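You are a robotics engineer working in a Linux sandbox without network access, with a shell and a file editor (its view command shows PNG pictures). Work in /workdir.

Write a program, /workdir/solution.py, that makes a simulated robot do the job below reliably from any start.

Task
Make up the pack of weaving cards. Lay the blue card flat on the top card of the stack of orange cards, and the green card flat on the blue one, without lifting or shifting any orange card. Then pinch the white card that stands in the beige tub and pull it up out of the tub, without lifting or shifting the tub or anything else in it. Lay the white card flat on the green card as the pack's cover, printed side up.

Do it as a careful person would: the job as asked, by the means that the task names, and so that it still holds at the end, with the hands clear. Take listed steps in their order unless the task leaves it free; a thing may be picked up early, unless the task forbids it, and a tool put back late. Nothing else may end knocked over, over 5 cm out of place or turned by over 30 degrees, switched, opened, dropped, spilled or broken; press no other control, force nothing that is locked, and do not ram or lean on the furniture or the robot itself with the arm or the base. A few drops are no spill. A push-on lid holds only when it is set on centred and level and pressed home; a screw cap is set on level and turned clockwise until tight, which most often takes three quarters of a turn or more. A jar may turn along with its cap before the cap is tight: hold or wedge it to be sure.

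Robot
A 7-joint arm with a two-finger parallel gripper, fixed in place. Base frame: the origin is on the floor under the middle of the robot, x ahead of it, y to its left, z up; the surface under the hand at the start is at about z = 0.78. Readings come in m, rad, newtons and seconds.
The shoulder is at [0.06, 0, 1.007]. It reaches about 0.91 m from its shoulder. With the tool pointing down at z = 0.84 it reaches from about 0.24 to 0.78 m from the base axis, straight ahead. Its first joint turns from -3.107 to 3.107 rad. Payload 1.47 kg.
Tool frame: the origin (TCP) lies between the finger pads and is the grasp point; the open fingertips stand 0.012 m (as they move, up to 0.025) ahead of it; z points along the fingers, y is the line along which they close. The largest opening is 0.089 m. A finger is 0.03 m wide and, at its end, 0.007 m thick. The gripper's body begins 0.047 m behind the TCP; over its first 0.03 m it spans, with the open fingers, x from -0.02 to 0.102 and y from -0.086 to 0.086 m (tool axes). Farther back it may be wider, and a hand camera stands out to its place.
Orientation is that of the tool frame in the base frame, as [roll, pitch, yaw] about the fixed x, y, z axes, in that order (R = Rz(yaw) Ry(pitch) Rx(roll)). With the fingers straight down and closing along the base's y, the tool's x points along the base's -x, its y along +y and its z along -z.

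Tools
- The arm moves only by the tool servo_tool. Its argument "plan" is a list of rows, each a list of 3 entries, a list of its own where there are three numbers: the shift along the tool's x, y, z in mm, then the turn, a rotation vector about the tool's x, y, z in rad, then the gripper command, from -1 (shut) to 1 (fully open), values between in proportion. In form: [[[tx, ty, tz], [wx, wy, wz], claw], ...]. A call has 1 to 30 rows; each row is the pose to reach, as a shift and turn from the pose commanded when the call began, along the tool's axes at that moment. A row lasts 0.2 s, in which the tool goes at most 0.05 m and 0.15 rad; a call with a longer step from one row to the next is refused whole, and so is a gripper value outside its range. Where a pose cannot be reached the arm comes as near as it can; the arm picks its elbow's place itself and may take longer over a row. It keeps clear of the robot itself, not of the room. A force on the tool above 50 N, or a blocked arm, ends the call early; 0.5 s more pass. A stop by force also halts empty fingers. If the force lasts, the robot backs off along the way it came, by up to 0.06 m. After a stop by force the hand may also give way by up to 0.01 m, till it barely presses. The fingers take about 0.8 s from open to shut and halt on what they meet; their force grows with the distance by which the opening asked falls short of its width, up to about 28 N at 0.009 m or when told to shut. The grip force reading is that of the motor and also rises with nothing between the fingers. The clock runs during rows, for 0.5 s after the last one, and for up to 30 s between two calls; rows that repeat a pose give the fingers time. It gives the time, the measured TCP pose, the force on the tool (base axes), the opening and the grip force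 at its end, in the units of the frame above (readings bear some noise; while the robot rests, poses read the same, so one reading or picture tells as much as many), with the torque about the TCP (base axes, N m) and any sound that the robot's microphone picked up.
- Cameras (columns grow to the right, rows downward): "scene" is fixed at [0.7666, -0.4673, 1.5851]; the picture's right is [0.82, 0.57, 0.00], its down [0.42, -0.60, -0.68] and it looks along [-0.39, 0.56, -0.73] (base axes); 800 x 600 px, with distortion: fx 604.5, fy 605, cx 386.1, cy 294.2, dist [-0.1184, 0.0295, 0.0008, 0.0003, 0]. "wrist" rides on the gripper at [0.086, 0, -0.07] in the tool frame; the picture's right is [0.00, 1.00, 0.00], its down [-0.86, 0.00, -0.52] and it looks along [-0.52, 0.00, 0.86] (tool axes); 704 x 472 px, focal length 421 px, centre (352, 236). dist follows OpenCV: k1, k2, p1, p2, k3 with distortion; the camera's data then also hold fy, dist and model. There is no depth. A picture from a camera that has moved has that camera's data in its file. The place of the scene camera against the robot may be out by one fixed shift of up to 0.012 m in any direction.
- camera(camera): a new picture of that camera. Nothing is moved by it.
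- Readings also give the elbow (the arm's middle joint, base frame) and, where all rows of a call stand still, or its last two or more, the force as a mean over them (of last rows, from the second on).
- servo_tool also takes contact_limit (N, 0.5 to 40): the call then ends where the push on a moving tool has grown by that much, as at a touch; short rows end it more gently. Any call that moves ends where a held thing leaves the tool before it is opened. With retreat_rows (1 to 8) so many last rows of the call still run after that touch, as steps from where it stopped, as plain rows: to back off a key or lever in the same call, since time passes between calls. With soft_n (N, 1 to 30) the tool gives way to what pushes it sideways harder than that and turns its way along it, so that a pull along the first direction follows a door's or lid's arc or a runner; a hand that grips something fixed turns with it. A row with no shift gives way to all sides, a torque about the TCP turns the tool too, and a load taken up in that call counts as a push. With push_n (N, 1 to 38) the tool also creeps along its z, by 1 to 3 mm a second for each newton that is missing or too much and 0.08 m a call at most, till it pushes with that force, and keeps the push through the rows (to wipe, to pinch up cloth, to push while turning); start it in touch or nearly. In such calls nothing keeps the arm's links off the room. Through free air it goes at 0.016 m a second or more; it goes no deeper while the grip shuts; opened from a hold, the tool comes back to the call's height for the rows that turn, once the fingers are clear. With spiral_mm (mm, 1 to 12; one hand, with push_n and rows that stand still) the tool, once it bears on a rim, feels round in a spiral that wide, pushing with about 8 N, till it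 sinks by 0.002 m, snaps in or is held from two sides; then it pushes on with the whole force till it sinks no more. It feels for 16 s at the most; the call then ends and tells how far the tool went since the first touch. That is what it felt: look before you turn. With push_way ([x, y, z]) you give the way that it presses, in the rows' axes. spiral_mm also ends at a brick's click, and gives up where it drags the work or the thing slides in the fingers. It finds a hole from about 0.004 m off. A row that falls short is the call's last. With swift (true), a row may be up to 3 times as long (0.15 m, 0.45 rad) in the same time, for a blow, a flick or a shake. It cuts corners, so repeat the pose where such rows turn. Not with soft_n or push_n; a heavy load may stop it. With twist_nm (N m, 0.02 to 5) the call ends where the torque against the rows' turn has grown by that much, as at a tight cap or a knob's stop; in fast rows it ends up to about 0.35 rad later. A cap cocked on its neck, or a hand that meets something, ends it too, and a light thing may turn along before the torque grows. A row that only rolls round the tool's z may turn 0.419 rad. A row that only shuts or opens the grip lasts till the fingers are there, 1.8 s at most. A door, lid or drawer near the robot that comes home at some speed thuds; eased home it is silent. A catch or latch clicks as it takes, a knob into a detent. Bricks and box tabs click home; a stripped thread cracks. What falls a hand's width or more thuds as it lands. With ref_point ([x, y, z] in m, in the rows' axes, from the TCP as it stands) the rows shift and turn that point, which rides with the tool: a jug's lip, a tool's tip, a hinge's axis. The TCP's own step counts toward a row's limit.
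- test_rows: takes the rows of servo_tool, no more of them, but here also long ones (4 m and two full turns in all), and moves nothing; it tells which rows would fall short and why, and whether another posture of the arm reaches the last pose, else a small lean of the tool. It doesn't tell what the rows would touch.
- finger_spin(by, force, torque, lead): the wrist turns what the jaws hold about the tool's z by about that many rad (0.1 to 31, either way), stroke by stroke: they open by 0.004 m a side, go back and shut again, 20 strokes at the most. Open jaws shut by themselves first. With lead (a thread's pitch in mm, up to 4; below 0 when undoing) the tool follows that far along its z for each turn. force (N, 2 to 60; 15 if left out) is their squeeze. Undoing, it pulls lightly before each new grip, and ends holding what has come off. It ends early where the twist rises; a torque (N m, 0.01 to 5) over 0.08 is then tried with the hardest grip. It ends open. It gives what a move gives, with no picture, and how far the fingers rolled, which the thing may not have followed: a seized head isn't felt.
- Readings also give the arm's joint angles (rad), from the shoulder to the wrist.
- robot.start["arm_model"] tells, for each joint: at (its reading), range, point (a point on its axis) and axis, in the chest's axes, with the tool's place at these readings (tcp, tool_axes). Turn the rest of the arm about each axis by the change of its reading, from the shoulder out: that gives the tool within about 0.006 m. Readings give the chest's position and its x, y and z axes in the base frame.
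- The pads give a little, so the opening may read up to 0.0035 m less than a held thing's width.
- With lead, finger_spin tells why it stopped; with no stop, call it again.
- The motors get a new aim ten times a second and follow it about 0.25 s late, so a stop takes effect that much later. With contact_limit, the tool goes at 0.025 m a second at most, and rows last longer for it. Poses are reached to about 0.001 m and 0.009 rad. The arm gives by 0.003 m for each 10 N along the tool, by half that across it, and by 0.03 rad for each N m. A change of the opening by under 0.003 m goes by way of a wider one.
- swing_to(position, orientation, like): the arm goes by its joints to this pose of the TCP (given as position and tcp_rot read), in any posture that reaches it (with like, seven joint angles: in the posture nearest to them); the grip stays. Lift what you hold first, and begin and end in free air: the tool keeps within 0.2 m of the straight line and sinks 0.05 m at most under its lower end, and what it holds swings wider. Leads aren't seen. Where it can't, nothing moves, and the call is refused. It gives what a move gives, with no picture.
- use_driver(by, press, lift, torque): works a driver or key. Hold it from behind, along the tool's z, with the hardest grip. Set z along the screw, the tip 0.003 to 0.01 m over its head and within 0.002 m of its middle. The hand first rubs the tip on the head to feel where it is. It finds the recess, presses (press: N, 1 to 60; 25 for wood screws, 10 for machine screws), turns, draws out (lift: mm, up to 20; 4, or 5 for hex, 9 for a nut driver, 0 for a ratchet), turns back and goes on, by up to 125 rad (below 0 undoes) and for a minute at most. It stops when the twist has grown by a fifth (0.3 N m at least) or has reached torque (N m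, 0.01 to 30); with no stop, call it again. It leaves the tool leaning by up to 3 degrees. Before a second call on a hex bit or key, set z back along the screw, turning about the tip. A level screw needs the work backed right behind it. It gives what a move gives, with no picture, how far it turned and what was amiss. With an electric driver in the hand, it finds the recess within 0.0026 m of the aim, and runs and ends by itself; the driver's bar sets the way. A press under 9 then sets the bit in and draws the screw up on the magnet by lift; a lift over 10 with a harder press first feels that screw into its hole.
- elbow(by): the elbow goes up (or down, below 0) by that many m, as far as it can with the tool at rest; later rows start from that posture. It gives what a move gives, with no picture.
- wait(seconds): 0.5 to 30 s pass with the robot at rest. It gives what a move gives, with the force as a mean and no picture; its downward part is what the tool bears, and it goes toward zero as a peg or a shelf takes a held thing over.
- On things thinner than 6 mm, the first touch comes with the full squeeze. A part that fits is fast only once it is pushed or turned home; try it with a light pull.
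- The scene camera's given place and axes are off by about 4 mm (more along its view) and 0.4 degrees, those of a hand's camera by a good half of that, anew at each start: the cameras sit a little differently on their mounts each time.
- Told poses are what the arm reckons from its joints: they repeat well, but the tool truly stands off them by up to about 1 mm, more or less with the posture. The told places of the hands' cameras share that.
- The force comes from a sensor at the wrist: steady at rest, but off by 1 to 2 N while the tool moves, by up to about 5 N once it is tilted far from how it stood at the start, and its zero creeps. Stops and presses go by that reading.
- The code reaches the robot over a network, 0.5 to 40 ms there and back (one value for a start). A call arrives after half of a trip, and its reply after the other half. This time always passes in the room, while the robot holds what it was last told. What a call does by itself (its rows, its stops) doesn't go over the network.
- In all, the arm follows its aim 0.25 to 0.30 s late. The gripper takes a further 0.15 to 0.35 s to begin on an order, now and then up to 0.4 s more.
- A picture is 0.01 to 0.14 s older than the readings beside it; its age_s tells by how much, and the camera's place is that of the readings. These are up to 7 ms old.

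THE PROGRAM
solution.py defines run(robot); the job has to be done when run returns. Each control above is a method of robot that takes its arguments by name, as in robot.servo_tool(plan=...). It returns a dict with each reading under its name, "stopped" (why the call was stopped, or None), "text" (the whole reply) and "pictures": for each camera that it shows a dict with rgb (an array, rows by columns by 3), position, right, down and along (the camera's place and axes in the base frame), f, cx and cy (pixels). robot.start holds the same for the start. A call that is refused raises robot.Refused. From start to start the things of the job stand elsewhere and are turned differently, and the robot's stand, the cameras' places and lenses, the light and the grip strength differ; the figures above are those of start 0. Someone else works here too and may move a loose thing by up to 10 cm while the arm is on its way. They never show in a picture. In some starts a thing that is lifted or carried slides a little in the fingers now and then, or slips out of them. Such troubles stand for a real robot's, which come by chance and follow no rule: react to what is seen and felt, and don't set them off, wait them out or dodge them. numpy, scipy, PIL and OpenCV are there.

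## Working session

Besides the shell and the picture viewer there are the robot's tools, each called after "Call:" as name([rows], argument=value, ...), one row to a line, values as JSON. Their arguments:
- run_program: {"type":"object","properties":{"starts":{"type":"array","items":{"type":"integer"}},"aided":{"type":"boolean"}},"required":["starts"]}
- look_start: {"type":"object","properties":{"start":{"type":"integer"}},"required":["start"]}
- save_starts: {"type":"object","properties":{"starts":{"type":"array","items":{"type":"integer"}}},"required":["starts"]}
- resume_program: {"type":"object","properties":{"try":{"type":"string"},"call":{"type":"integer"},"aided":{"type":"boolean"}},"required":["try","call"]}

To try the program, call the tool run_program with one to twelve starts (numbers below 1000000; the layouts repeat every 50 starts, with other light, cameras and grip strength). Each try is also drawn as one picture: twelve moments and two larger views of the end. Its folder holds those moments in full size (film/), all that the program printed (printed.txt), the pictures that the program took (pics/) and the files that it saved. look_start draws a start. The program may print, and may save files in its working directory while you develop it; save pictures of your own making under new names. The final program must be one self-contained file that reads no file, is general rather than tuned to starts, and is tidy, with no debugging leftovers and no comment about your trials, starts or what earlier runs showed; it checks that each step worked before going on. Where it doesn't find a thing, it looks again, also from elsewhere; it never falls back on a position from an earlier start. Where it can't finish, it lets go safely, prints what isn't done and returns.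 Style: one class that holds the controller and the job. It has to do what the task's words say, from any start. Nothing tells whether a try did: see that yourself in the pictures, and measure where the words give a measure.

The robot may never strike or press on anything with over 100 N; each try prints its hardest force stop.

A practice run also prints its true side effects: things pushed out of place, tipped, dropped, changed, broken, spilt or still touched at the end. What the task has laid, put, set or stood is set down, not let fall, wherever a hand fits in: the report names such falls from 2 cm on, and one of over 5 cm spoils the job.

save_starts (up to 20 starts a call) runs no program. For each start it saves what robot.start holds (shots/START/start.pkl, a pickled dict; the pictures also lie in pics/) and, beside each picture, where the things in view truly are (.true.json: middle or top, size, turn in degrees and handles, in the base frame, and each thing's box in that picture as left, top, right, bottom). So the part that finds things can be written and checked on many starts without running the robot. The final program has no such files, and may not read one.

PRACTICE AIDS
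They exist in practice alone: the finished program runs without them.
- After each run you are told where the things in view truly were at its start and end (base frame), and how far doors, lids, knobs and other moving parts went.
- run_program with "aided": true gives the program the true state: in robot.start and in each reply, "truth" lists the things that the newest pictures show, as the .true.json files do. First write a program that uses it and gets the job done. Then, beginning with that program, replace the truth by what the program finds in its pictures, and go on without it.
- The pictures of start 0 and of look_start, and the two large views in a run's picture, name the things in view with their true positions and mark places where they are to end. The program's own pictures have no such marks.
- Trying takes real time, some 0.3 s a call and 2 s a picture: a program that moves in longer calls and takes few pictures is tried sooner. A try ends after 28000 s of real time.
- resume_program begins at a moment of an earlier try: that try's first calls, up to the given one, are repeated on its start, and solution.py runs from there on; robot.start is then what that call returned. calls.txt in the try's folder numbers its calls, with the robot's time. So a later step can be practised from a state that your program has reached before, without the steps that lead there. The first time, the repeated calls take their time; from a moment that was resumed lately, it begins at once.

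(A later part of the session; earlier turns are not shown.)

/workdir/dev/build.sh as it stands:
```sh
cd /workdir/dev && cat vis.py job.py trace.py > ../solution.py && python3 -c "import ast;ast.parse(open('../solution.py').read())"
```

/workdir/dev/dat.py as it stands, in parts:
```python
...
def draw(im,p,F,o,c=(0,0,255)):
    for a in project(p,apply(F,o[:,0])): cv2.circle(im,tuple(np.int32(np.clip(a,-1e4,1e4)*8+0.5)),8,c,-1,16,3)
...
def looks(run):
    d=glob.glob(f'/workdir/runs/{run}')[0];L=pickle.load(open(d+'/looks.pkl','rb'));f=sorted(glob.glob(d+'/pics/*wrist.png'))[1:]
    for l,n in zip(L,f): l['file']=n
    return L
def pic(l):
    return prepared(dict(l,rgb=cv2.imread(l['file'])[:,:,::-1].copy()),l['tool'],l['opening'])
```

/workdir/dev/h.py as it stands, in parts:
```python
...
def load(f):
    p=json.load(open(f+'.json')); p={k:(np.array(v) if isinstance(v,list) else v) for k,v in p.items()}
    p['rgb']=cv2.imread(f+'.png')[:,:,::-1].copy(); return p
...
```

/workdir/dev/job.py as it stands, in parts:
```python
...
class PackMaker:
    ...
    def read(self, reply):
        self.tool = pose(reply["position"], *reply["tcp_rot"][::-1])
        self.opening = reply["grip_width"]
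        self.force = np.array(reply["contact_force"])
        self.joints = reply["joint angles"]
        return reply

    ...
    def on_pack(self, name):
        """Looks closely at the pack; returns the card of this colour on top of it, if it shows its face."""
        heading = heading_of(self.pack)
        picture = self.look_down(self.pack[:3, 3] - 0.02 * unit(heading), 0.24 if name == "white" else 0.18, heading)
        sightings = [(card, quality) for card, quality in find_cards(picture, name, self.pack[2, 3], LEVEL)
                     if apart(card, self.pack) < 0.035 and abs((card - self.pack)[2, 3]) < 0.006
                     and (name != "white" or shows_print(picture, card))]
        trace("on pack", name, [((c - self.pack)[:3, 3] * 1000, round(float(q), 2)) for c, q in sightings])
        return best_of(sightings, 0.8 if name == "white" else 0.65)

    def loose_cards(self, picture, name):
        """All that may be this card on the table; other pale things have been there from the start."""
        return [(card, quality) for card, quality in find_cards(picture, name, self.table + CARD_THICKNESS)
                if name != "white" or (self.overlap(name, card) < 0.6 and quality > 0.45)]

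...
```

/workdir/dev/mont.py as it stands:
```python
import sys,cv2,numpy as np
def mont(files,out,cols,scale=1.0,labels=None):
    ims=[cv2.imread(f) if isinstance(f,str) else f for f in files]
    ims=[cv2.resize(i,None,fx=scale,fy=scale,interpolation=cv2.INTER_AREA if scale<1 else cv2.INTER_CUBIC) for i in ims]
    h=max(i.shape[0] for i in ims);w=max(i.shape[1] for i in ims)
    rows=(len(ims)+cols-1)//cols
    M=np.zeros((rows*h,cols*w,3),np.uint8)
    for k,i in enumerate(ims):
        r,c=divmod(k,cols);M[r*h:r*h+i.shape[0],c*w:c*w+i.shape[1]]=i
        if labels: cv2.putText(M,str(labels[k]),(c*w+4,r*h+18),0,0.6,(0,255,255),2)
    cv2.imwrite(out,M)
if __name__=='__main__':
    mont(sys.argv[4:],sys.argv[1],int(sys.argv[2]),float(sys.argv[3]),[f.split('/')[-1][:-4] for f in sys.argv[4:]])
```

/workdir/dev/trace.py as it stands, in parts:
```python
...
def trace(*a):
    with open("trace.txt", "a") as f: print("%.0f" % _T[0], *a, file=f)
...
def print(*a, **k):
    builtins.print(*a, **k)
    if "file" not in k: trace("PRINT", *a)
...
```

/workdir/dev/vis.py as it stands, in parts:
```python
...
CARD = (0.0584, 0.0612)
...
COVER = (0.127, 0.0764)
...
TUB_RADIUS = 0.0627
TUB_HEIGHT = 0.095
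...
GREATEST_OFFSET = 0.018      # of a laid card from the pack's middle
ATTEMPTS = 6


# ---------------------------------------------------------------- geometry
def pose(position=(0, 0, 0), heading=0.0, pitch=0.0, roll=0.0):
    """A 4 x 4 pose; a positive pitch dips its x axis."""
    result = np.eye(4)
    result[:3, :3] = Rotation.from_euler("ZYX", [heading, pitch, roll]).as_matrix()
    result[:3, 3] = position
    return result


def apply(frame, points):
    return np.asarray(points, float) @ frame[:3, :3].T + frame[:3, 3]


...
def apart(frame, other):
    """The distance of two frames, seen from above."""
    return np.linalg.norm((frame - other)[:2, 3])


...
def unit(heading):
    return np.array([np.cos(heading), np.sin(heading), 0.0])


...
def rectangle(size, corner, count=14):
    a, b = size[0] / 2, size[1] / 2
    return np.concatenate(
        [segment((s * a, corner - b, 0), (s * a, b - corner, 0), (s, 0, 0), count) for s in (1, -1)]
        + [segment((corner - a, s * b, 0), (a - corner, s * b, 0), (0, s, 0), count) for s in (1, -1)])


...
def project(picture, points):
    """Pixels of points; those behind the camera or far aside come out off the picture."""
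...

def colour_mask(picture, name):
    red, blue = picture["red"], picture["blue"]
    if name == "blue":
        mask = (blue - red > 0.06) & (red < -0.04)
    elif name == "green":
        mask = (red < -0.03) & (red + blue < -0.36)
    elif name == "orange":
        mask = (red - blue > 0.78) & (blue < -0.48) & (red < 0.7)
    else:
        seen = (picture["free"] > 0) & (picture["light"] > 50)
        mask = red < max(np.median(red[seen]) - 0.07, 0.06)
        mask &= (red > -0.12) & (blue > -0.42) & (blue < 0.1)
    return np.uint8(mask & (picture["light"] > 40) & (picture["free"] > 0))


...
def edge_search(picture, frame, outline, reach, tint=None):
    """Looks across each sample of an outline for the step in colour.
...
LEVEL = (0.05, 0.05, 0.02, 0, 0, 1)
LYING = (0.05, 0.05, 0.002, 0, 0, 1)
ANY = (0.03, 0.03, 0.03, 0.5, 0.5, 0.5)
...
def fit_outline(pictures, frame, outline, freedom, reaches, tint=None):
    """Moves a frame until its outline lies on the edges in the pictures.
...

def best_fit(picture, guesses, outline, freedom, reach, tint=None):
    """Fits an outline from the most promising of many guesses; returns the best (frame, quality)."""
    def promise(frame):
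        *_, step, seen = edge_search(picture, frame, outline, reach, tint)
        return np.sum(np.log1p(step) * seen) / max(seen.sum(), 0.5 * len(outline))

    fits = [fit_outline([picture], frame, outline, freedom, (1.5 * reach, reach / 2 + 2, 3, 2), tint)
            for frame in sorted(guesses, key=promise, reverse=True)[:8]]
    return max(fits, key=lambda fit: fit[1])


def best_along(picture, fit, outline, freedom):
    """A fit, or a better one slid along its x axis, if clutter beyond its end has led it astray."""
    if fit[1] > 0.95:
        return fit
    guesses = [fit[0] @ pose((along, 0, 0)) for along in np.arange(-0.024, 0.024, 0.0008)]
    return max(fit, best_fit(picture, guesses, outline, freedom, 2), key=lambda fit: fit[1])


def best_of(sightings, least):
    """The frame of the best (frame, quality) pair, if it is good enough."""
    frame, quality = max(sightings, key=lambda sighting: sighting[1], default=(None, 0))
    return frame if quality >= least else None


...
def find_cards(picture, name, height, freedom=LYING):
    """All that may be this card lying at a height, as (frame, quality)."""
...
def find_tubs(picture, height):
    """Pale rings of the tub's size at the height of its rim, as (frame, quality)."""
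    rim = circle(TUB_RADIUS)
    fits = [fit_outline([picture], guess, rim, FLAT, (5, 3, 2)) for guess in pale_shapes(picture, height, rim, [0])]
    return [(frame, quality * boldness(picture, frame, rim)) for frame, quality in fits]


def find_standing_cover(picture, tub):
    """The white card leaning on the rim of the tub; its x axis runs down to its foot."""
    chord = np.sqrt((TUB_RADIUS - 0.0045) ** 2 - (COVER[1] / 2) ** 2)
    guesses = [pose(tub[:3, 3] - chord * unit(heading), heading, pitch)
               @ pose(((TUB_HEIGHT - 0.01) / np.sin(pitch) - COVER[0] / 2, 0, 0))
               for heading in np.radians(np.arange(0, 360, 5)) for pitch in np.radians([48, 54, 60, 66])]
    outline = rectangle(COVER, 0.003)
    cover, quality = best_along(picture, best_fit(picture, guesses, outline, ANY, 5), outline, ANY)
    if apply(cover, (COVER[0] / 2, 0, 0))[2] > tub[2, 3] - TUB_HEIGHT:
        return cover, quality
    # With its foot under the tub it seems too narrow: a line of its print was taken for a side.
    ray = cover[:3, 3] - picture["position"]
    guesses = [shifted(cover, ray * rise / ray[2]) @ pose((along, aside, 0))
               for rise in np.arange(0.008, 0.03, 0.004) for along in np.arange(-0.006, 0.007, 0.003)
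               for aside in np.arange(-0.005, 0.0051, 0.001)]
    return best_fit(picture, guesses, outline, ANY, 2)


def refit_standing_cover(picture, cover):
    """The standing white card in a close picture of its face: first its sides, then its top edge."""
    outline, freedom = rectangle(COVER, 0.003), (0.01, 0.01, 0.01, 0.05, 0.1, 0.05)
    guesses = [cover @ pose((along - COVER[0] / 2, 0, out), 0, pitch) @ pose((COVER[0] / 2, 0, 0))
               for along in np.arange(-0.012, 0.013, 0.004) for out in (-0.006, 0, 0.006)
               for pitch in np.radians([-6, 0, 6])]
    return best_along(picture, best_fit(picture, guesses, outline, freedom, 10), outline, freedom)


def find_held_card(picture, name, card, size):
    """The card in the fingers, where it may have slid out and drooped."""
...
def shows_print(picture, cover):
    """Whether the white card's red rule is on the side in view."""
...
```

View /workdir/dev/a.png

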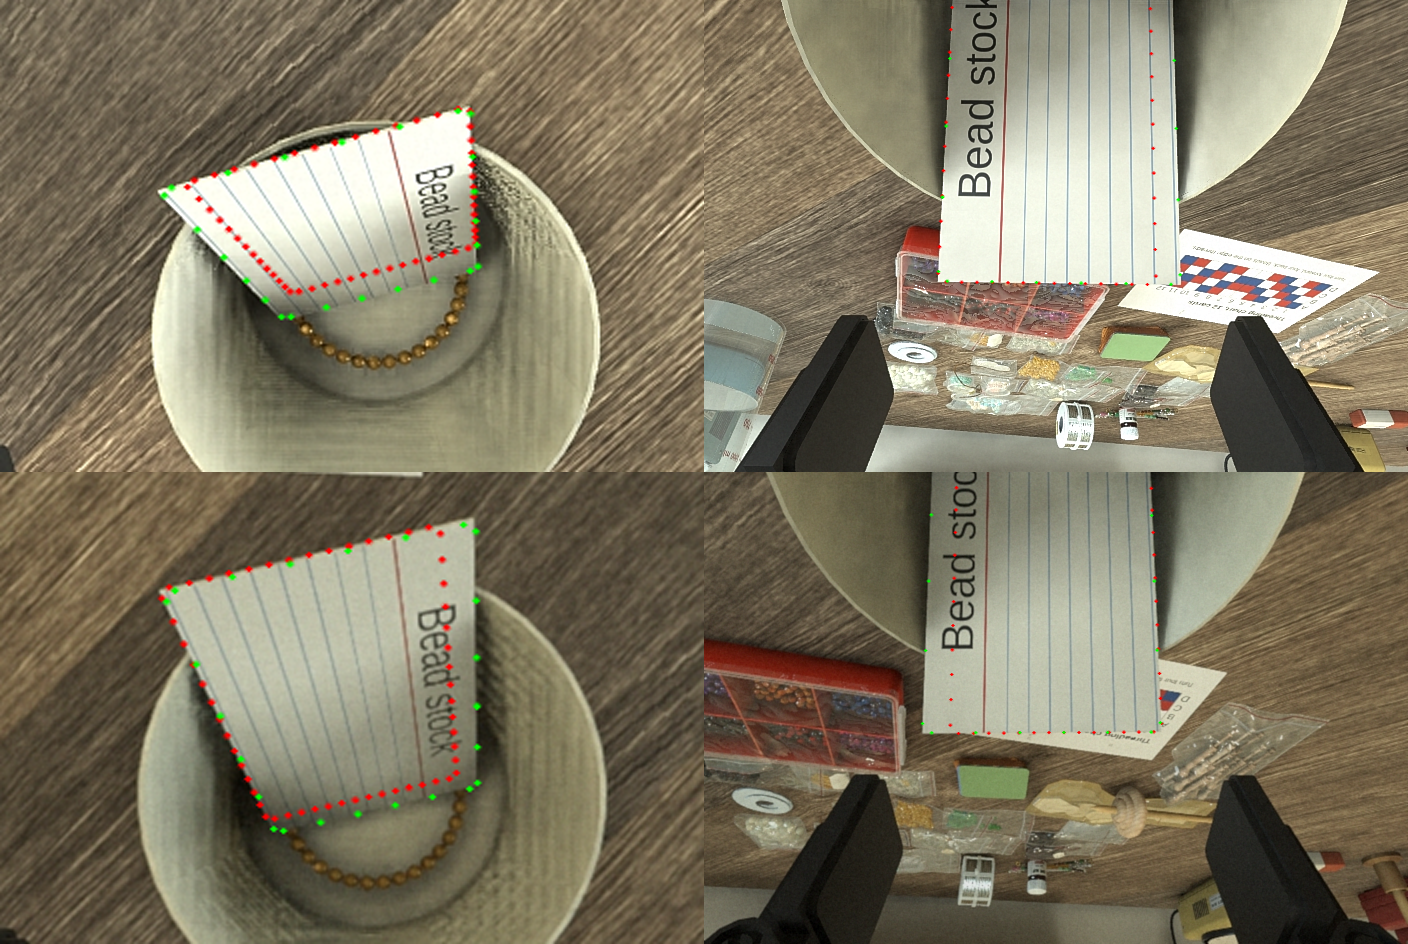

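```bash
cd /workdir/dev; cp vis_037.py vis.py
python3 - <<'E'
s=open('vis.py').read()
s=s.replace('''def colour_mask(''','''def unprinted(picture, width):
    """The picture without dark strokes narrower than width pixels, such as a card's print."""
    disc = cv2.getStructuringElement(cv2.MORPH_ELLIPSE, (width, width))
    return dict(picture, colour=cv2.morphologyEx(picture["colour"], cv2.MORPH_CLOSE, disc))


def colour_mask(''')
s=s.replace('''    outline = rectangle(COVER, 0.003)
    return best_along(picture, best_fit(picture, guesses, outline, ANY, 5)''','''    outline, picture = rectangle(COVER, 0.003), unprinted(picture, W1)
    return best_along(picture, best_fit(picture, guesses, outline, ANY, 5)''')
s=s.replace('''               for pitch in np.radians([-6, 0, 6])]
    return''','''               for pitch in np.radians([-6, 0, 6])]
    picture = unprinted(picture, W2)
    return''')
s=s.replace("ATTEMPTS = 6\n","ATTEMPTS = 6\nimport os;W1,W2=map(int,os.environ.get('W','5 7').split())\n")
open('vis.py','w').write(s)
E
W="5 7" python3 t_cov.py
```

```text
027_start32 | o[-9,-3,-24] 0.77(0.84) c[-18,-5,-31] 0.68(1.00) c[-18,-6,-31] 0.54(1.00)
027_start33 | o[1,0,2] 0.98(0.98) c[1,-1,2] 1.00(1.00)
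027_start34 | o[1,-1,4] 1.00(1.00) c[-1,0,0] 0.97(1.00)
027_start35 | o[0,1,2] 1.00(1.00) c[0,0,0] 0.95(1.00)
027_start36 | o[1,0,2] 0.95(0.96) c[0,0,1] 0.97(1.00)
027_start37 | o[2,0,2] 0.98(0.98) c[2,0,1] 0.97(1.00)
027_start39 | o[-1,0,1] 1.00(1.00) c[0,0,1] 0.95(0.97)
032_start50 | o[0,1,1] 0.96(1.00) c[-1,1,1] 0.92(0.92)
032_start61 | o[0,0,2] 1.00(1.00) c[0,0,1] 1.00(1.00)
032_start62 | o[0,0,1] 1.00(1.00) c[0,-1,1] 1.00(1.00)
032_start67 | o[3,1,8] 1.00(0.98) c[0,0,1] 1.00(1.00)
032_start68 | o[-1,0,1] 1.00(1.00) c[0,0,1] 1.00(1.00)
032_start84 | o[3,0,7] 0.95(0.96) c[-1,0,1] 1.00(1.00)
033_start51 | o[-1,1,1] 0.80(0.86) c[-1,0,1] 1.00(0.92)
033_start52 | o[0,1,2] 1.00(1.00) c[-1,0,1] 0.92(0.97)
033_start53 | o[0,1,1] 0.95(1.00) c[0,0,0] 0.89(1.00)
033_start54 | o[0,-1,1] 1.00(1.00) c[-2,-1,0] 0.92(0.97)
033_start55 
033_start56 | o[0,0,1] 1.00(1.00) c[0,0,1] 1.00(1.00)
033_start57 | o[1,1,2] 0.95(0.98) c[0,0,1] 0.82(0.89)
033_start58 | o[0,-1,2] 0.91(0.95) c[0,-1,1] 0.97(0.97)
033_start59 | o[0,1,2] 1.00(1.00) c[1,0,1] 1.00(1.00)
033_start60 | o[2,1,1] 1.00(1.00) c[1,2,0] 0.92(0.97)
037_start1 | o[-1,0,0] 0.79(0.77) c[-1,0,1] 0.87(0.76) c[-1,0,1] 0.83(0.74) | o[-1,0,0] 0.82(0.84) c[-1,0,1] 0.82(0.72) | o[-1,0,0] 0.82(0.86) c[-1,0,1] 0.87(0.72) | o[-1,0,0] 0.82(0.82) c[-1,0,1] 0.91(0.63) | o[-1,0,1] 0.79(0.77) c[-1,0,1] 0.84(0.78) c[-1,0,1] 0.89(0.79)
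037_start14 | o[0,1,1] 1.00(1.00) c[0,0,1] 0.87(0.92)
037_start2 | o[1,0,1] 1.00(1.00) c[0,1,0] 0.95(0.95)
037_start5 | o[1,1,1] 0.98(1.00) c[1,1,1] 1.00(1.00)
037_start63 | o[0,0,2] 1.00(1.00) c[1,-1,1] 1.00(1.00)
037_start64 | o[1,0,2] 1.00(1.00) c[0,0,1] 0.95(1.00)
037_start65 | o[0,0,2] 0.91(0.93) c[0,1,0] 0.97(0.97)
037_start9 | o[1,1,1] 1.00(1.00) c[0,0,0] 1.00(1.00)
```

```bash
cd /workdir/dev; python3 - <<'E'
from dat import *
import re,json,os
for d in [os.path.basename(d) for d in sorted(glob.glob('/workdir/runs/03[237]*')+glob.glob('/workdir/runs/027*')) if os.path.exists(d+'/looks.pkl')]:
    s=int(d.split('start')[1])%50
    T={t['name']:t for f in glob.glob(f'/workdir/shots/{s}/pics/*.true.json') for t in json.load(open(f))['things']}
    L=looks(d)
    ts=[int(l.split()[0]) for l in open(f'/workdir/runs/{d}/trace.txt') if re.match(r'\d+ cover \[',l)]
    if not ts: continue
    l=min(L,key=lambda l:abs(l['t']-ts[0]));p=pic(l)
    tub=best_of(find_tubs(p,0.875),0.4)
    c=np.array(T['pasteboard stock card']['centre']);u=np.array(T['waste tub']['centre'])
    y=np.radians(T['pasteboard stock card']['yaw'])
    print(d,(tub[:3,3]-u)[:2]*1000,'card rel',apply(np.linalg.inv(pose(u,y)),c)*1000,T['pasteboard stock card']['yaw'],T['waste tub']['size'])
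E
```

```text
027_start32 [0.   0.29] card rel [-26.93  -0.03  17.  ] -165.0 [0.124, 0.121, 0.095]
027_start33 [ 0.82 -0.1 ] card rel [-26.87   0.47  17.  ] -44.0 [0.124, 0.121, 0.095]
027_start34 [ 0.07 -0.37] card rel [-26.63   0.13  17.  ] 146.0 [0.124, 0.121, 0.095]
027_start35 [-0.54  0.44] card rel [-26.93   0.15  17.  ] 59.0 [0.124, 0.121, 0.095]
027_start36 [ 0.01 -0.11] card rel [-26.68  -0.47  17.  ] 166.0 [0.124, 0.121, 0.095]
027_start37 [1.3  0.11] card rel [-27.02   0.06  17.  ] -2.0 [0.124, 0.121, 0.095]
027_start39 [-0.99  0.58] card rel [-26.68   0.46  17.  ] -12.0 [0.124, 0.121, 0.095]
032_start50 [-0.24  0.14] card rel [-27.07  -0.36  17.  ] 85.0 [0.124, 0.121, 0.095]
032_start61 [-0.8   0.16] card rel [-26.93   0.15  17.  ] 59.0 [0.124, 0.121, 0.095]
032_start62 [0.03 0.4 ] card rel [-26.41   0.68  17.  ] -28.0 [0.124, 0.121, 0.095]
032_start67 [-1.24  0.27] card rel [-26.93  -0.03  17.  ] -165.0 [0.124, 0.121, 0.095]
032_start68 [-0.63  0.  ] card rel [-26.47  -0.51  17.  ] -12.0 [0.124, 0.121, 0.095]
032_start84 [-0.03  0.02] card rel [-26.63   0.13  17.  ] 146.0 [0.124, 0.121, 0.095]
033_start51 [0.88 0.76] card rel [-26.68   0.    17.  ] -167.0 [0.124, 0.121, 0.095]
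033_start52 [-0.13  0.08] card rel [-26.9    0.46  17.  ] 139.0 [0.124, 0.121, 0.095]
033_start53 [-0.44  0.26] card rel [-27.29   0.21  17.  ] 62.0 [0.124, 0.121, 0.095]
033_start54 [ 0.04 -0.6 ] card rel [-27.2   -0.01  17.  ] -144.0 [0.124, 0.121, 0.095]
033_start56 [ 0.13 -0.02] card rel [-26.17   0.21  17.  ] -43.0 [0.124, 0.121, 0.095]
033_start57 [-0.08  0.49] card rel [-26.4    0.29  17.  ] 156.0 [0.124, 0.121, 0.095]
033_start58 [-0.09 -0.35] card rel [-26.4   -0.32  17.  ] 142.0 [0.124, 0.121, 0.095]
033_start59 [-0.4  2. ] card rel [-26.42   0.24  17.  ] -60.0 [0.124, 0.121, 0.095]
033_start60 [1.09 0.55] card rel [-26.93  -0.15  17.  ] 31.0 [0.124, 0.121, 0.095]
037_start1 [0.58 0.26] card rel [-26.68   0.    17.  ] -167.0 [0.124, 0.121, 0.095]
037_start14 [-0.17  0.46] card rel [-26.42  -0.24  17.  ] -120.0 [0.124, 0.121, 0.095]
037_start2 [ 0.39 -0.05] card rel [-26.9    0.46  17.  ] 139.0 [0.124, 0.121, 0.095]
037_start5 [-1.77  0.18] card rel [-27.01  -0.53  17.  ] 1.0 [0.124, 0.121, 0.095]
037_start63 [-0.89 -0.24] card rel [-26.62  -0.6   17.  ] -147.0 [0.124, 0.121, 0.095]
037_start64 [ 0.35 -0.2 ] card rel [-26.42  -0.24  17.  ] -120.0 [0.124, 0.121, 0.095]
037_start65 [ 0.41 -0.04] card rel [-27.01  -0.53  17.  ] 91.0 [0.124, 0.121, 0.095]
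037_start9 [0.93 1.08] card rel [-26.42   0.24  17.  ] -60.0 [0.124, 0.121, 0.095]
```

```bash
cd /workdir/dev; python3 - <<'E'
from dat import *
import re,json,os
d='027_start32';L=looks(d);l=min(L,key=lambda l:abs(l['t']-182));p=pic(l)
tub=best_of(find_tubs(p,0.875),0.4)
chord = np.sqrt((TUB_RADIUS - 0.0045) ** 2 - (COVER[1] / 2) ** 2)
outline=rectangle(COVER,0.003)
G=[(h,pt,pose(tub[:3, 3] - chord * unit(np.radians(h)), np.radians(h), np.radians(pt))@ pose(((TUB_HEIGHT - 0.01) / np.sin(np.radians(pt)) - COVER[0] / 2, 0, 0))) for h in range(0,360,5) for pt in (48,54,60,66)]
for pp in (p,unprinted(p,5)):
  for reach in (5,2):
    def promise(frame):
        *_, step, seen = edge_search(pp, frame, outline, reach, None)
        return np.sum(np.log1p(step) * seen) / max(seen.sum(), 0.5 * len(outline))
    R=sorted(G,key=lambda g:-promise(g[2]))
    print(reach,[(h,pt,round(promise(f),2)) for h,pt,f in R[:10]],[ (i,round(promise(g[2]),2)) for i,g in enumerate(R) if g[:2]==(195,60)])
E
```

```text
5 [(195, 60, np.float64(4.87)), (195, 66, np.float64(4.64)), (195, 54, np.float64(4.43)), (200, 60, np.float64(4.08)), (190, 60, np.float64(4.07)), (200, 66, np.float64(3.76)), (190, 66, np.float64(3.7)), (190, 54, np.float64(3.66)), (260, 54, np.float64(3.6)), (180, 48, np.float64(3.59))] [(0, np.float64(4.87))]
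2 [(195, 60, np.float64(4.79)), (180, 60, np.float64(2.74)), (230, 60, np.float64(2.71)), (270, 54, np.float64(2.69)), (185, 60, np.float64(2.67)), (105, 54, np.float64(2.65)), (245, 60, np.float64(2.65)), (175, 66, np.float64(2.64)), (245, 66, np.float64(2.63)), (90, 54, np.float64(2.63))] [(0, np.float64(4.79))]
5 [(195, 60, np.float64(4.73)), (195, 66, np.float64(4.42)), (195, 54, np.float64(4.23)), (200, 60, np.float64(3.86)), (190, 60, np.float64(3.7)), (190, 54, np.float64(3.53)), (200, 66, np.float64(3.45)), (190, 66, np.float64(3.23)), (245, 48, np.float64(3.2)), (200, 54, np.float64(3.17))] [(0, np.float64(4.73))]
2 [(195, 60, np.float64(4.35)), (85, 54, np.float64(2.26)), (245, 66, np.float64(2.24)), (170, 48, np.float64(2.21)), (15, 60, np.float64(2.21)), (355, 60, np.float64(2.18)), (90, 54, np.float64(2.16)), (180, 60, np.float64(2.16)), (175, 66, np.float64(2.15)), (40, 54, np.float64(2.15))] [(0, np.float64(4.35))]
```

```bash
cd /workdir/dev; python3 - <<'E'
from dat import *
import re,json,os
d='027_start32';L=looks(d);l=min(L,key=lambda l:abs(l['t']-182));p=pic(l)
tub=best_of(find_tubs(p,0.875),0.4)
chord = np.sqrt((TUB_RADIUS - 0.0045) ** 2 - (COVER[1] / 2) ** 2)
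outline=rectangle(COVER,0.003)
h,pt=195,60
g=pose(tub[:3, 3] - chord * unit(np.radians(h)), np.radians(h), np.radians(pt))@ pose(((TUB_HEIGHT - 0.01) / np.sin(np.radians(pt)) - COVER[0] / 2, 0, 0))
for pp in (p,unprinted(p,5)):
  for R in [(7.5,),(7.5,4.5),(7.5,4.5,3,2),(4,3,2),(2,)]:
    f,q=fit_outline([pp],g,outline,ANY,R);print(R,(f-g)[:3,3]*1000,q)
  found,n,step,seen=edge_search(pp,g,outline,7.5)
  print(np.sum((found-project(pp,apply(g,outline[:,0])))*n,1).reshape(4,-1).round(1));print(step.reshape(4,-1).round())
E
```

```text
(7.5,) [1.97 0.77 3.63] 0.8392857142857143
(7.5, 4.5) [2.14 0.81 3.98] 0.7678571428571429
(7.5, 4.5, 3, 2) [2.14 0.75 4.09] 0.8035714285714286
(4, 3, 2) [0.27 0.28 1.75] 0.9464285714285714
(2,) [0.28 0.28 1.76] 0.9464285714285714
[[ 0.7  6.1 -4.8 -4.4 -3.6 -4.2 -3.3 -4.9 -4.4 -5.6  1.  -5.1  0.7  0.1]
 [ 1.1  1.2  1.2  1.1  0.9  1.1  1.5  1.5  1.5  1.2  1.1  1.3  1.5  1.2]
 [-0.1 -0.2 -0.2 -0.1 -0.2 -0.3 -0.1 -0.2 -0.2 -0.1 -0.1 -0.3 -0.4 -0.5]
 [ 0.7  0.6  1.   0.5  0.6  0.7  0.7  0.8  0.8  0.9  0.8  0.7  0.7 -0. ]]
[[ 52.  80.  43.  35.  30.  43.  28.  24.  21.  25.  26.  22.  61.  53.]
 [256. 269. 276. 251. 224. 312. 350. 355. 347. 270. 162. 247. 248. 207.]
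 [251. 277. 187. 325. 237. 194. 198. 193. 186. 182. 180. 161. 126.  61.]
 [231. 243. 126. 212. 258. 278. 257. 252. 257. 253. 204. 141.  87.  43.]]
(7.5,) [2.47 0.87 4.3 ] 0.75
(7.5, 4.5) [2.44 0.87 4.15] 0.75
(7.5, 4.5, 3, 2) [2.42 0.8  4.24] 0.75
(4, 3, 2) [0.31 0.3  1.62] 0.8571428571428571
(2,) [0.31 0.29 1.6 ] 0.8571428571428571
[[ 0.5  0.3 -5.2 -6.  -5.5 -4.6 -4.4 -5.3 -5.3 -6.2 -4.9 -6.9  1.2  0.1]
 [ 1.1  1.2  1.2  1.2  5.7  1.1  1.4  1.5  1.4  1.3  1.2  1.3  1.5  1.2]
 [-0.  -0.2  0.3 -0.2 -0.4 -0.  -0.1 -0.2 -0.2 -0.1 -0.1 -0.2 -0.3 -0.4]
 [ 0.7  0.5  0.9  0.6  0.7  0.7  0.7  0.7  0.8  0.9  0.8  0.7  0.7 -0. ]]
[[ 51.  54.  44.  34.  34.  37.  28.  23.  22.  22.  27.  20.  43.  45.]
 [239. 247. 268. 207. 142. 173. 307. 322. 276. 190. 124. 197. 218. 188.]
 [224. 248. 127. 250. 162. 100. 179. 193. 182. 178. 177. 158. 119.  55.]
 [235. 228. 131. 156. 219. 258. 257. 258. 257. 262. 221. 157.  95.  45.]]
```

```bash
cd /workdir/dev; cp vis_037.py vis.py
python3 - <<'E'
s=open('vis.py').read()
old=s[s.index('def best_fit'):s.index('def best_of')]
new='''def promise(picture, frame, outline, reach, tint=None):
    """How strong the edges within reach of an outline are."""
    *_, step, seen = edge_search(picture, frame, outline, reach, tint)
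    return np.sum(np.log1p(step) * seen) / max(seen.sum(), 0.5 * len(outline))


def best_fit(picture, guesses, outline, freedom, reach, tint=None):
    """Fits an outline from the most promising of many guesses; returns the best (frame, quality)."""
    guesses = sorted(guesses, key=lambda frame: -promise(picture, frame, outline, reach, tint))
    fits = [fit_outline([picture], frame, outline, freedom, (1.5 * reach, reach / 2 + 2, 3, 2), tint)
            for frame in guesses[:8]]
    return max(fits, key=lambda fit: fit[1] * promise(picture, fit[0], outline, 2, tint) ** PW)


def best_along(picture, fit, outline, freedom):
    """A fit, or a better one slid along its x axis, if clutter beyond its end has led it astray."""
    if fit[1] > 0.95:
        return fit
    guesses = [fit[0] @ pose((along, 0, 0)) for along in np.arange(-0.024, 0.024, 0.0008)]
    return max(fit, best_fit(picture, guesses, outline, freedom, 2), key=lambda fit: fit[1]* promise(picture, fit[0], outline, 2) ** PW)


'''
s=s.replace(old,new)
s=s.replace("ATTEMPTS = 6\n","ATTEMPTS = 6\nimport os;PW=float(os.environ.get('PW','1'))\n")
open('vis.py','w').write(s)
E
PW=2 python3 t_cov.py;  PW=1 python3 t_cov.py | grep -E "start32|start1 "
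```

```text
027_start32 | o[2,1,4] 0.80(0.84) c[0,0,0] 0.97(1.00) c[0,0,1] 0.97(1.00)
027_start33 | o[1,-1,3] 0.98(0.98) c[1,-1,2] 1.00(1.00)
027_start34 | o[2,-1,4] 1.00(1.00) c[-1,0,0] 1.00(1.00)
027_start35 | o[1,1,2] 1.00(1.00) c[0,0,1] 1.00(1.00)
027_start36 | o[0,0,2] 0.96(0.96) c[0,0,1] 1.00(1.00)
027_start37 | o[2,0,3] 0.98(0.98) c[2,0,1] 1.00(1.00)
027_start39 | o[0,0,2] 1.00(1.00) c[0,0,1] 0.97(0.97)
032_start50 | o[0,1,2] 1.00(1.00) c[-1,1,1] 0.95(0.92)
032_start61 | o[1,0,3] 1.00(1.00) c[1,0,1] 1.00(1.00)
032_start62 | o[0,0,1] 1.00(1.00) c[0,-1,1] 1.00(1.00)
032_start67 | o[3,1,7] 0.98(0.98) c[0,0,1] 1.00(1.00)
032_start68 | o[-1,0,1] 1.00(1.00) c[0,0,1] 1.00(1.00)
032_start84 | o[3,0,7] 0.96(0.96) c[-1,0,1] 1.00(1.00)
033_start51 | o[0,1,2] 0.86(0.86) c[-1,0,1] 0.92(0.92)
033_start52 | o[0,1,2] 1.00(1.00) c[0,1,1] 0.97(0.97)
033_start53 | o[0,1,1] 1.00(1.00) c[0,0,0] 1.00(1.00)
033_start54 | o[0,-1,2] 1.00(1.00) c[-2,-1,0] 0.97(0.97)
033_start55 
033_start56 | o[0,0,2] 1.00(1.00) c[0,0,1] 1.00(1.00)
033_start57 | o[1,1,2] 0.98(0.98) c[0,0,1] 0.92(0.89)
033_start58 | o[0,-1,3] 0.95(0.95) c[-1,-1,1] 0.97(0.97)
033_start59 | o[0,1,2] 1.00(1.00) c[1,0,1] 1.00(1.00)
033_start60 | o[2,1,2] 1.00(1.00) c[1,2,1] 0.97(0.97)
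037_start1 | o[-1,0,1] 0.77(0.77) c[-1,0,1] 0.87(0.76) c[-1,0,1] 0.86(0.74) | o[-1,0,1] 0.84(0.84) c[-1,0,1] 0.89(0.72) | o[-1,0,1] 0.86(0.86) c[-1,-1,1] 0.92(0.72) | o[-1,0,1] 0.80(0.82) c[-1,0,1] 0.97(0.63) | o[-1,0,1] 0.77(0.77) c[-1,0,1] 0.89(0.78) c[-1,0,1] 0.94(0.79)
037_start14 | o[0,1,1] 1.00(1.00) c[0,0,1] 0.92(0.92)
037_start2 | o[1,1,2] 1.00(1.00) c[0,1,1] 0.95(0.95)
037_start5 | o[1,1,2] 1.00(1.00) c[1,0,1] 1.00(1.00)
037_start63 | o[0,0,2] 1.00(1.00) c[0,-1,1] 1.00(1.00)
037_start64 | o[1,0,2] 1.00(1.00) c[0,0,1] 1.00(1.00)
037_start65 | o[0,0,2] 0.93(0.93) c[0,1,1] 0.97(0.97)
037_start9 | o[1,1,2] 1.00(1.00) c[0,0,1] 1.00(1.00)
027_start32 | o[2,1,4] 0.80(0.84) c[0,0,0] 0.97(1.00) c[0,0,1] 0.97(1.00)
037_start1 | o[-1,0,1] 0.77(0.77) c[-1,0,1] 0.87(0.76) c[-1,0,1] 0.86(0.74) | o[-1,0,1] 0.84(0.84) c[-1,0,1] 0.89(0.72) | o[-1,0,1] 0.86(0.86) c[-1,-1,1] 0.92(0.72) | o[-1,0,1] 0.80(0.82) c[-1,0,1] 0.97(0.63) | o[-1,0,1] 0.77(0.77) c[-1,0,1] 0.89(0.78) c[-1,0,1] 0.94(0.79)
```

```bash
cd /workdir/dev; cat > t_pw.py <<'E'
from dat import *
import os,vis
from multiprocessing import Pool
def job(d):
    out=[];n=0
    for i,l in enumerate(looks(d)):
        if l['held'] is None: continue
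        seat,size=l['held']
        if l['opening']<size[1]-0.0045: continue
        name='white' if max(size)>0.1 else ('blue' if 'blue' in l['loose'] else 'green')
        p=pic(l);R=[];n+=1
        for pw in (0,1):
            vis.PW=pw;R.append(find_held_card(p,name,l['tool']@seat,size))
        e=(R[0][0]-R[1][0])[:3,3]*1000
        if np.linalg.norm(e)>1: out.append((i,name,e.round(1).tolist(),round(R[0][1],2),round(R[1][1],2)))
    return d,n,out
D=[os.path.basename(d) for d in sorted(glob.glob('/workdir/runs/03[237]*')+glob.glob('/workdir/runs/027*')) if os.path.exists(d+'/looks.pkl')]
with Pool(2) as P:
    N=0
    for r in P.imap(job,D):
        N+=r[1]
        if r[2]: print(*r)
print(N)
E
time python3 t_pw.py
```

```text
302
real	0m33.189s
user	1m5.066s
sys	0m0.577s
```

```bash
cd /workdir/dev; cp vis_037.py vis.py
python3 - <<'E'
s=open('vis.py').read()
old=s[s.index('def best_fit'):s.index('def best_of')]
new='''def promise(picture, frame, outline, reach, tint=None):
    """How strong the edges within reach of an outline are."""
    *_, step, seen = edge_search(picture, frame, outline, reach, tint)
    return np.sum(np.log1p(step) * seen) / max(seen.sum(), 0.5 * len(outline))


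def soundest(picture, fits, outline, tint=None):
    """The fit that lies most fully on strong edges, rather than on lines of print."""
    return max(fits, key=lambda fit: fit[1] * promise(picture, fit[0], outline, 2, tint))


def best_fit(picture, guesses, outline, freedom, reach, tint=None):
    """Fits an outline from the most promising of many guesses; returns the best (frame, quality)."""
    guesses = sorted(guesses, key=lambda frame: -promise(picture, frame, outline, reach, tint))
    fits = [fit_outline([picture], frame, outline, freedom, (1.5 * reach, reach / 2 + 2, 3, 2), tint)
            for frame in guesses[:8]]
    return soundest(picture, fits, outline, tint)


def best_along(picture, fit, outline, freedom):
    """A fit, or a better one slid along its x axis, if clutter beyond its end has led it astray."""
    if fit[1] > 0.95:
        return fit
    guesses = [fit[0] @ pose((along, 0, 0)) for along in np.arange(-0.024, 0.024, 0.0008)]
    return soundest(picture, [fit, best_fit(picture, guesses, outline, freedom, 2)], outline)


'''
s=s.replace(old,new)
open('vis.py','w').write(s)
E
cat > t_op.py <<'E'
from dat import *
import os,vis,re
from multiprocessing import Pool
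def job(d):
    L=looks(d);out=[]
    for line in open(f'/workdir/runs/{d}/trace.txt'):
        m=re.match(r'(\d+) on pack (blue|green|white)',line)
        if not m: continue
        t,name=int(m.group(1)),m.group(2);l=min(L,key=lambda l:abs(l['t']-t));p=pic(l);r=name[0]
        for fr in (LEVEL,LYING):
            S=[(c,q) for c,q in find_cards(p,name,l['pack'][2,3]+(0.0008 if fr==LYING else 0),fr) if apart(c,l['pack'])<0.035 and (name!='white' or shows_print(p,c))]
            if S:
                c,q=max(S,key=lambda s:s[1]);r+=' %.2f/%.0f'%(q,apart(c,l['pack'])*1000)+('z%.0f'%((c-l['pack'])[2,3]*1000) if fr==LEVEL else '')
            else: r+=' -'
        out.append(r)
    return d,' | '.join(out)
D=[os.path.basename(d) for d in sorted(glob.glob('/workdir/runs/03[237]*')+glob.glob('/workdir/runs/027*')) if os.path.exists(d+'/looks.pkl')]
with Pool(2) as P:
    for r in P.imap(job,D): print(*r)
E
time python3 t_op.py
```

```text
027_start32 b 1.00/0z1 1.00/0 | g 1.00/1z1 1.00/1 | w 1.00/1z1 1.00/1
027_start33 b 0.93/0z1 0.93/0 | g 0.89/0z0 0.89/1 | w 1.00/1z1 1.00/1
027_start34 b 0.80/1z2 0.80/0 | g 0.96/1z0 0.96/1 | w 1.00/1z1 1.00/1
027_start35 b 1.00/1z-0 1.00/1 | g 1.00/1z1 1.00/1 | w 1.00/1z0 1.00/1
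027_start36 b 1.00/0z1 1.00/0 | g 0.75/1z0 0.75/1 | w 1.00/0z1 1.00/0
027_start37 b 1.00/1z0 1.00/1 | g 1.00/1z2 1.00/1 | w 1.00/1z1 1.00/1
027_start39 b 1.00/2z0 1.00/2 | g 0.88/0z0 0.88/0 | w 1.00/1z1 1.00/1
032_start50 b 1.00/2z0 1.00/2 | g 1.00/1z2 1.00/1 | w 1.00/1z1 1.00/1
032_start61 b 0.98/1z0 0.98/1 | g 0.98/1z1 0.98/1 | w 1.00/1z0 1.00/1
032_start62 b 0.96/0z-1 0.96/0 | g 0.98/1z1 0.98/1 | w 1.00/1z0 1.00/1
032_start67 b 0.88/1z0 0.88/1 | g 0.82/1z0 0.82/1 | w 1.00/1z1 1.00/1
032_start68 b 1.00/0z0 1.00/1 | g 1.00/0z0 1.00/1 | w 1.00/1z0 1.00/1
032_start84 b 0.98/0z3 0.96/0 | g 0.96/0z1 0.96/0 | w 1.00/1z2 1.00/1
033_start51 b 0.77/1z1 0.77/1 | g 0.88/2z2 0.89/2 | w 1.00/1z1 1.00/1
033_start52 b 0.86/2z0 0.86/2 | g 1.00/0z-0 1.00/0 | w 1.00/1z0 1.00/1
033_start53 b 0.88/0z1 0.88/1 | g 0.95/1z1 0.95/1 | w 1.00/1z1 1.00/1
033_start54 b 1.00/1z1 1.00/1 | g 0.98/0z-0 0.98/0 | w 1.00/1z1 1.00/1
033_start55 
033_start56 b 1.00/1z-1 1.00/1 | g 1.00/1z0 1.00/1 | w 1.00/0z1 1.00/0
033_start57 b 1.00/0z1 1.00/0 | g 1.00/1z0 1.00/1 | w 1.00/0z1 1.00/0
033_start58 b 0.98/1z0 0.98/1 | g 1.00/1z1 1.00/1 | w 1.00/0z1 1.00/0
033_start59 b 1.00/0z1 1.00/0 | g 1.00/1z1 1.00/1 | w 1.00/0z1 1.00/0
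033_start60 b 0.91/0z-0 0.91/0 | g 0.77/0z1 0.77/0 | w 1.00/2z1 1.00/2
037_start1 b 0.91/1z0 0.91/1 | g 0.75/2z-0 0.75/2 | w 1.00/1z1 1.00/1
037_start14 b 1.00/1z0 1.00/1 | g 1.00/1z0 1.00/1 | w 1.00/1z1 1.00/1
037_start2 b 0.96/1z0 0.96/1 | g 0.98/1z1 0.98/1 | w 1.00/1z0 1.00/1
037_start5 b 1.00/1z1 1.00/1 | g 1.00/1z0 1.00/1 | w 1.00/0z1 1.00/0
037_start63 b 1.00/1z0 1.00/1 | g 1.00/1z2 1.00/1 | w 1.00/0z0 1.00/0
037_start64 b 0.79/2z-6 0.79/3 | b 0.79/1z-0 0.79/1 | g 1.00/1z1 1.00/1 | w 1.00/0z0 1.00/0
037_start65 b 0.96/0z1 0.96/0 | g 0.77/0z1 0.77/0 | w 1.00/0z1 1.00/0
037_start9 b 1.00/1z1 1.00/1 | g 1.00/1z1 1.00/1 | w 1.00/1z1 1.00/1
real	1m24.801s
user	2m45.340s
sys	0m2.192s
```

```bash
cd /workdir/dev; python3 - <<'E'
from dat import *
import re
ims=[]
for d,name in [('037_start64','blue'),('027_start36','green'),('037_start65','green'),('033_start51','blue')]:
    L=looks(d)
    t=[int(l.split()[0]) for l in open(f'/workdir/runs/{d}/trace.txt') if 'on pack '+name in l][0]
    l=min(L,key=lambda l:abs(l['t']-t));p=pic(l);im=cv2.imread(l['file'])
    c,q=max([(c,q) for c,q in find_cards(p,name,l['pack'][2,3],LYING) if apart(c,l['pack'])<0.035],key=lambda s:s[1])
    m=colour_mask(p,name)
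    im2=im.copy();draw(im,p,c,rectangle(CARD,0.007));im2[m>0]=(255,0,255)
    u=project(p,c[:3,3]).astype(int)
    ims.append(np.vstack([cv2.resize(i[max(u[1]-100,0):u[1]+100,u[0]-100:u[0]+100],(350,350)) for i in (im,im2)]))
cv2.imwrite('a.png',np.hstack(ims))
E
```

```text
(no output)
```

View /workdir/dev/a.png

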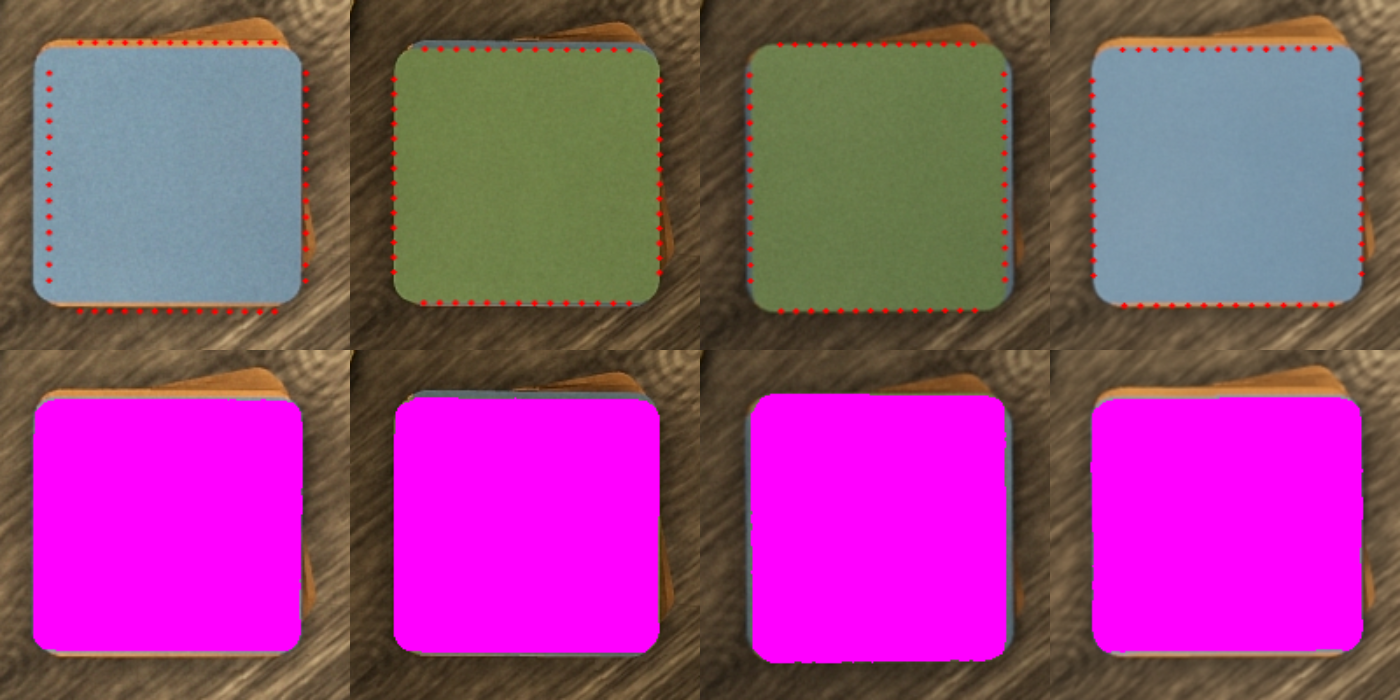

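```bash
cd /workdir/dev; python3 - <<'E'
s=open('job.py').read()
old=s[s.index("        sightings = [(card, quality) for card, quality in find_cards(picture, name, self.pack[2, 3], LEVEL)"):s.index("    def loose_cards")]
new='''        # A sliver of the card beneath often blurs one side of a small card.
        freedom, least = {"orange": (LEVEL, 0.65), "white": (LYING, 0.8)}.get(name, (LYING, 0.45))
        sightings = [(card, quality) for card, quality in find_cards(picture, name, self.pack[2, 3], freedom)
                     if apart(card, self.pack) < 0.035 and abs((card - self.pack)[2, 3]) < 0.006
                     and (name != "white" or shows_print(picture, card))]
        trace("on pack", name, [((c - self.pack)[:3, 3] * 1000, round(float(q), 2)) for c, q in sightings])
        return best_of(sightings, least)

'''
open('job.py','w').write(s.replace(old,new))
E
sh build.sh; cat sum.py; grep -h "on pack orange" /workdir/runs/0[23]*/trace.txt | sed 's/.*), \([0-9.]*\)).*/\1/' | sort | uniq -c | head -20
```

```text
import sys,glob,re
for d in sorted(glob.glob('/workdir/runs/%s*'%sys.argv[1]),key=lambda d:int(d.split('start')[1])):
    L=open(d+'/trace.txt').read().split('\n');print('==',d.split('/')[-1],'t',L[-2].split()[0],'strokes',sum(' at [' in l for l in L))
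    for l in L:
        if re.search(sys.argv[2] if len(sys.argv)>2 else 'PRINT|STOP',l):print('  ',l[:170])
      3 0.85
      1 0.86
      2 0.89
      4 0.91
      1 0.92
      4 0.93
      1 0.94
     13 0.95
      8 0.96
      2 0.97
     13 0.98
```

Call:
run_program(starts=[82])

```text
start 82: the program ran to its end; ended at 195 s after 140 calls; force stops 0; side effects: none; picture: runs/038_start82/film.png
truly, at the start (base frame, m): blue card blank middle [0.36, 0.485, 0.78], turned -135.0 degrees; weaving card middle [0.749, 0.271, 0.789], turned -83.0 degrees; green card blank middle [0.431, 0.36, 0.78], turned -58.0 degrees; pasteboard stock card middle [0.449, 0.11, 0.845], turned -165.0 degrees; waste tub middle [0.423, 0.103, 0.828], turned 105.0 degrees
truly, at the end (base frame, m): pasteboard stock card middle [0.751, 0.271, 0.792], turned 6.0 degrees; waste tub middle [0.423, 0.103, 0.828], turned 105.0 degrees; brass bead bangle middle [0.423, 0.102, 0.787], turned 105.0 degrees; bead box lid middle [0.671, 0.123, 0.805], turned to -0.0 degrees (shut 0.0, open 170.0); red bead box middle [0.671, 0.12, 0.792], turned -91.0 degrees; threading chart middle [0.633, 0.32, 0.78], its own corners [[0.577, 0.41, 0.78], [0.571, 0.234, 0.78], [0.689, 0.23, 0.78], [0.695, 0.406, 0.78]], 100% lying open; black bead bag middle [0.78, 0.065, 0.786], turned -90.0 degrees; gold bugle bead bag middle [0.78, 0.116, 0.783], turned -90.0 degrees; clear seed bead bag middle [0.782, 0.182, 0.783], turned -90.0 degrees
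truly, parts that move: bead box lid turns from 0 (shut) to 170 (open) degrees: -0 at the start, -0 to -0 on the way, -0 at the end
The pack is made up: blue, green and the white cover.
```

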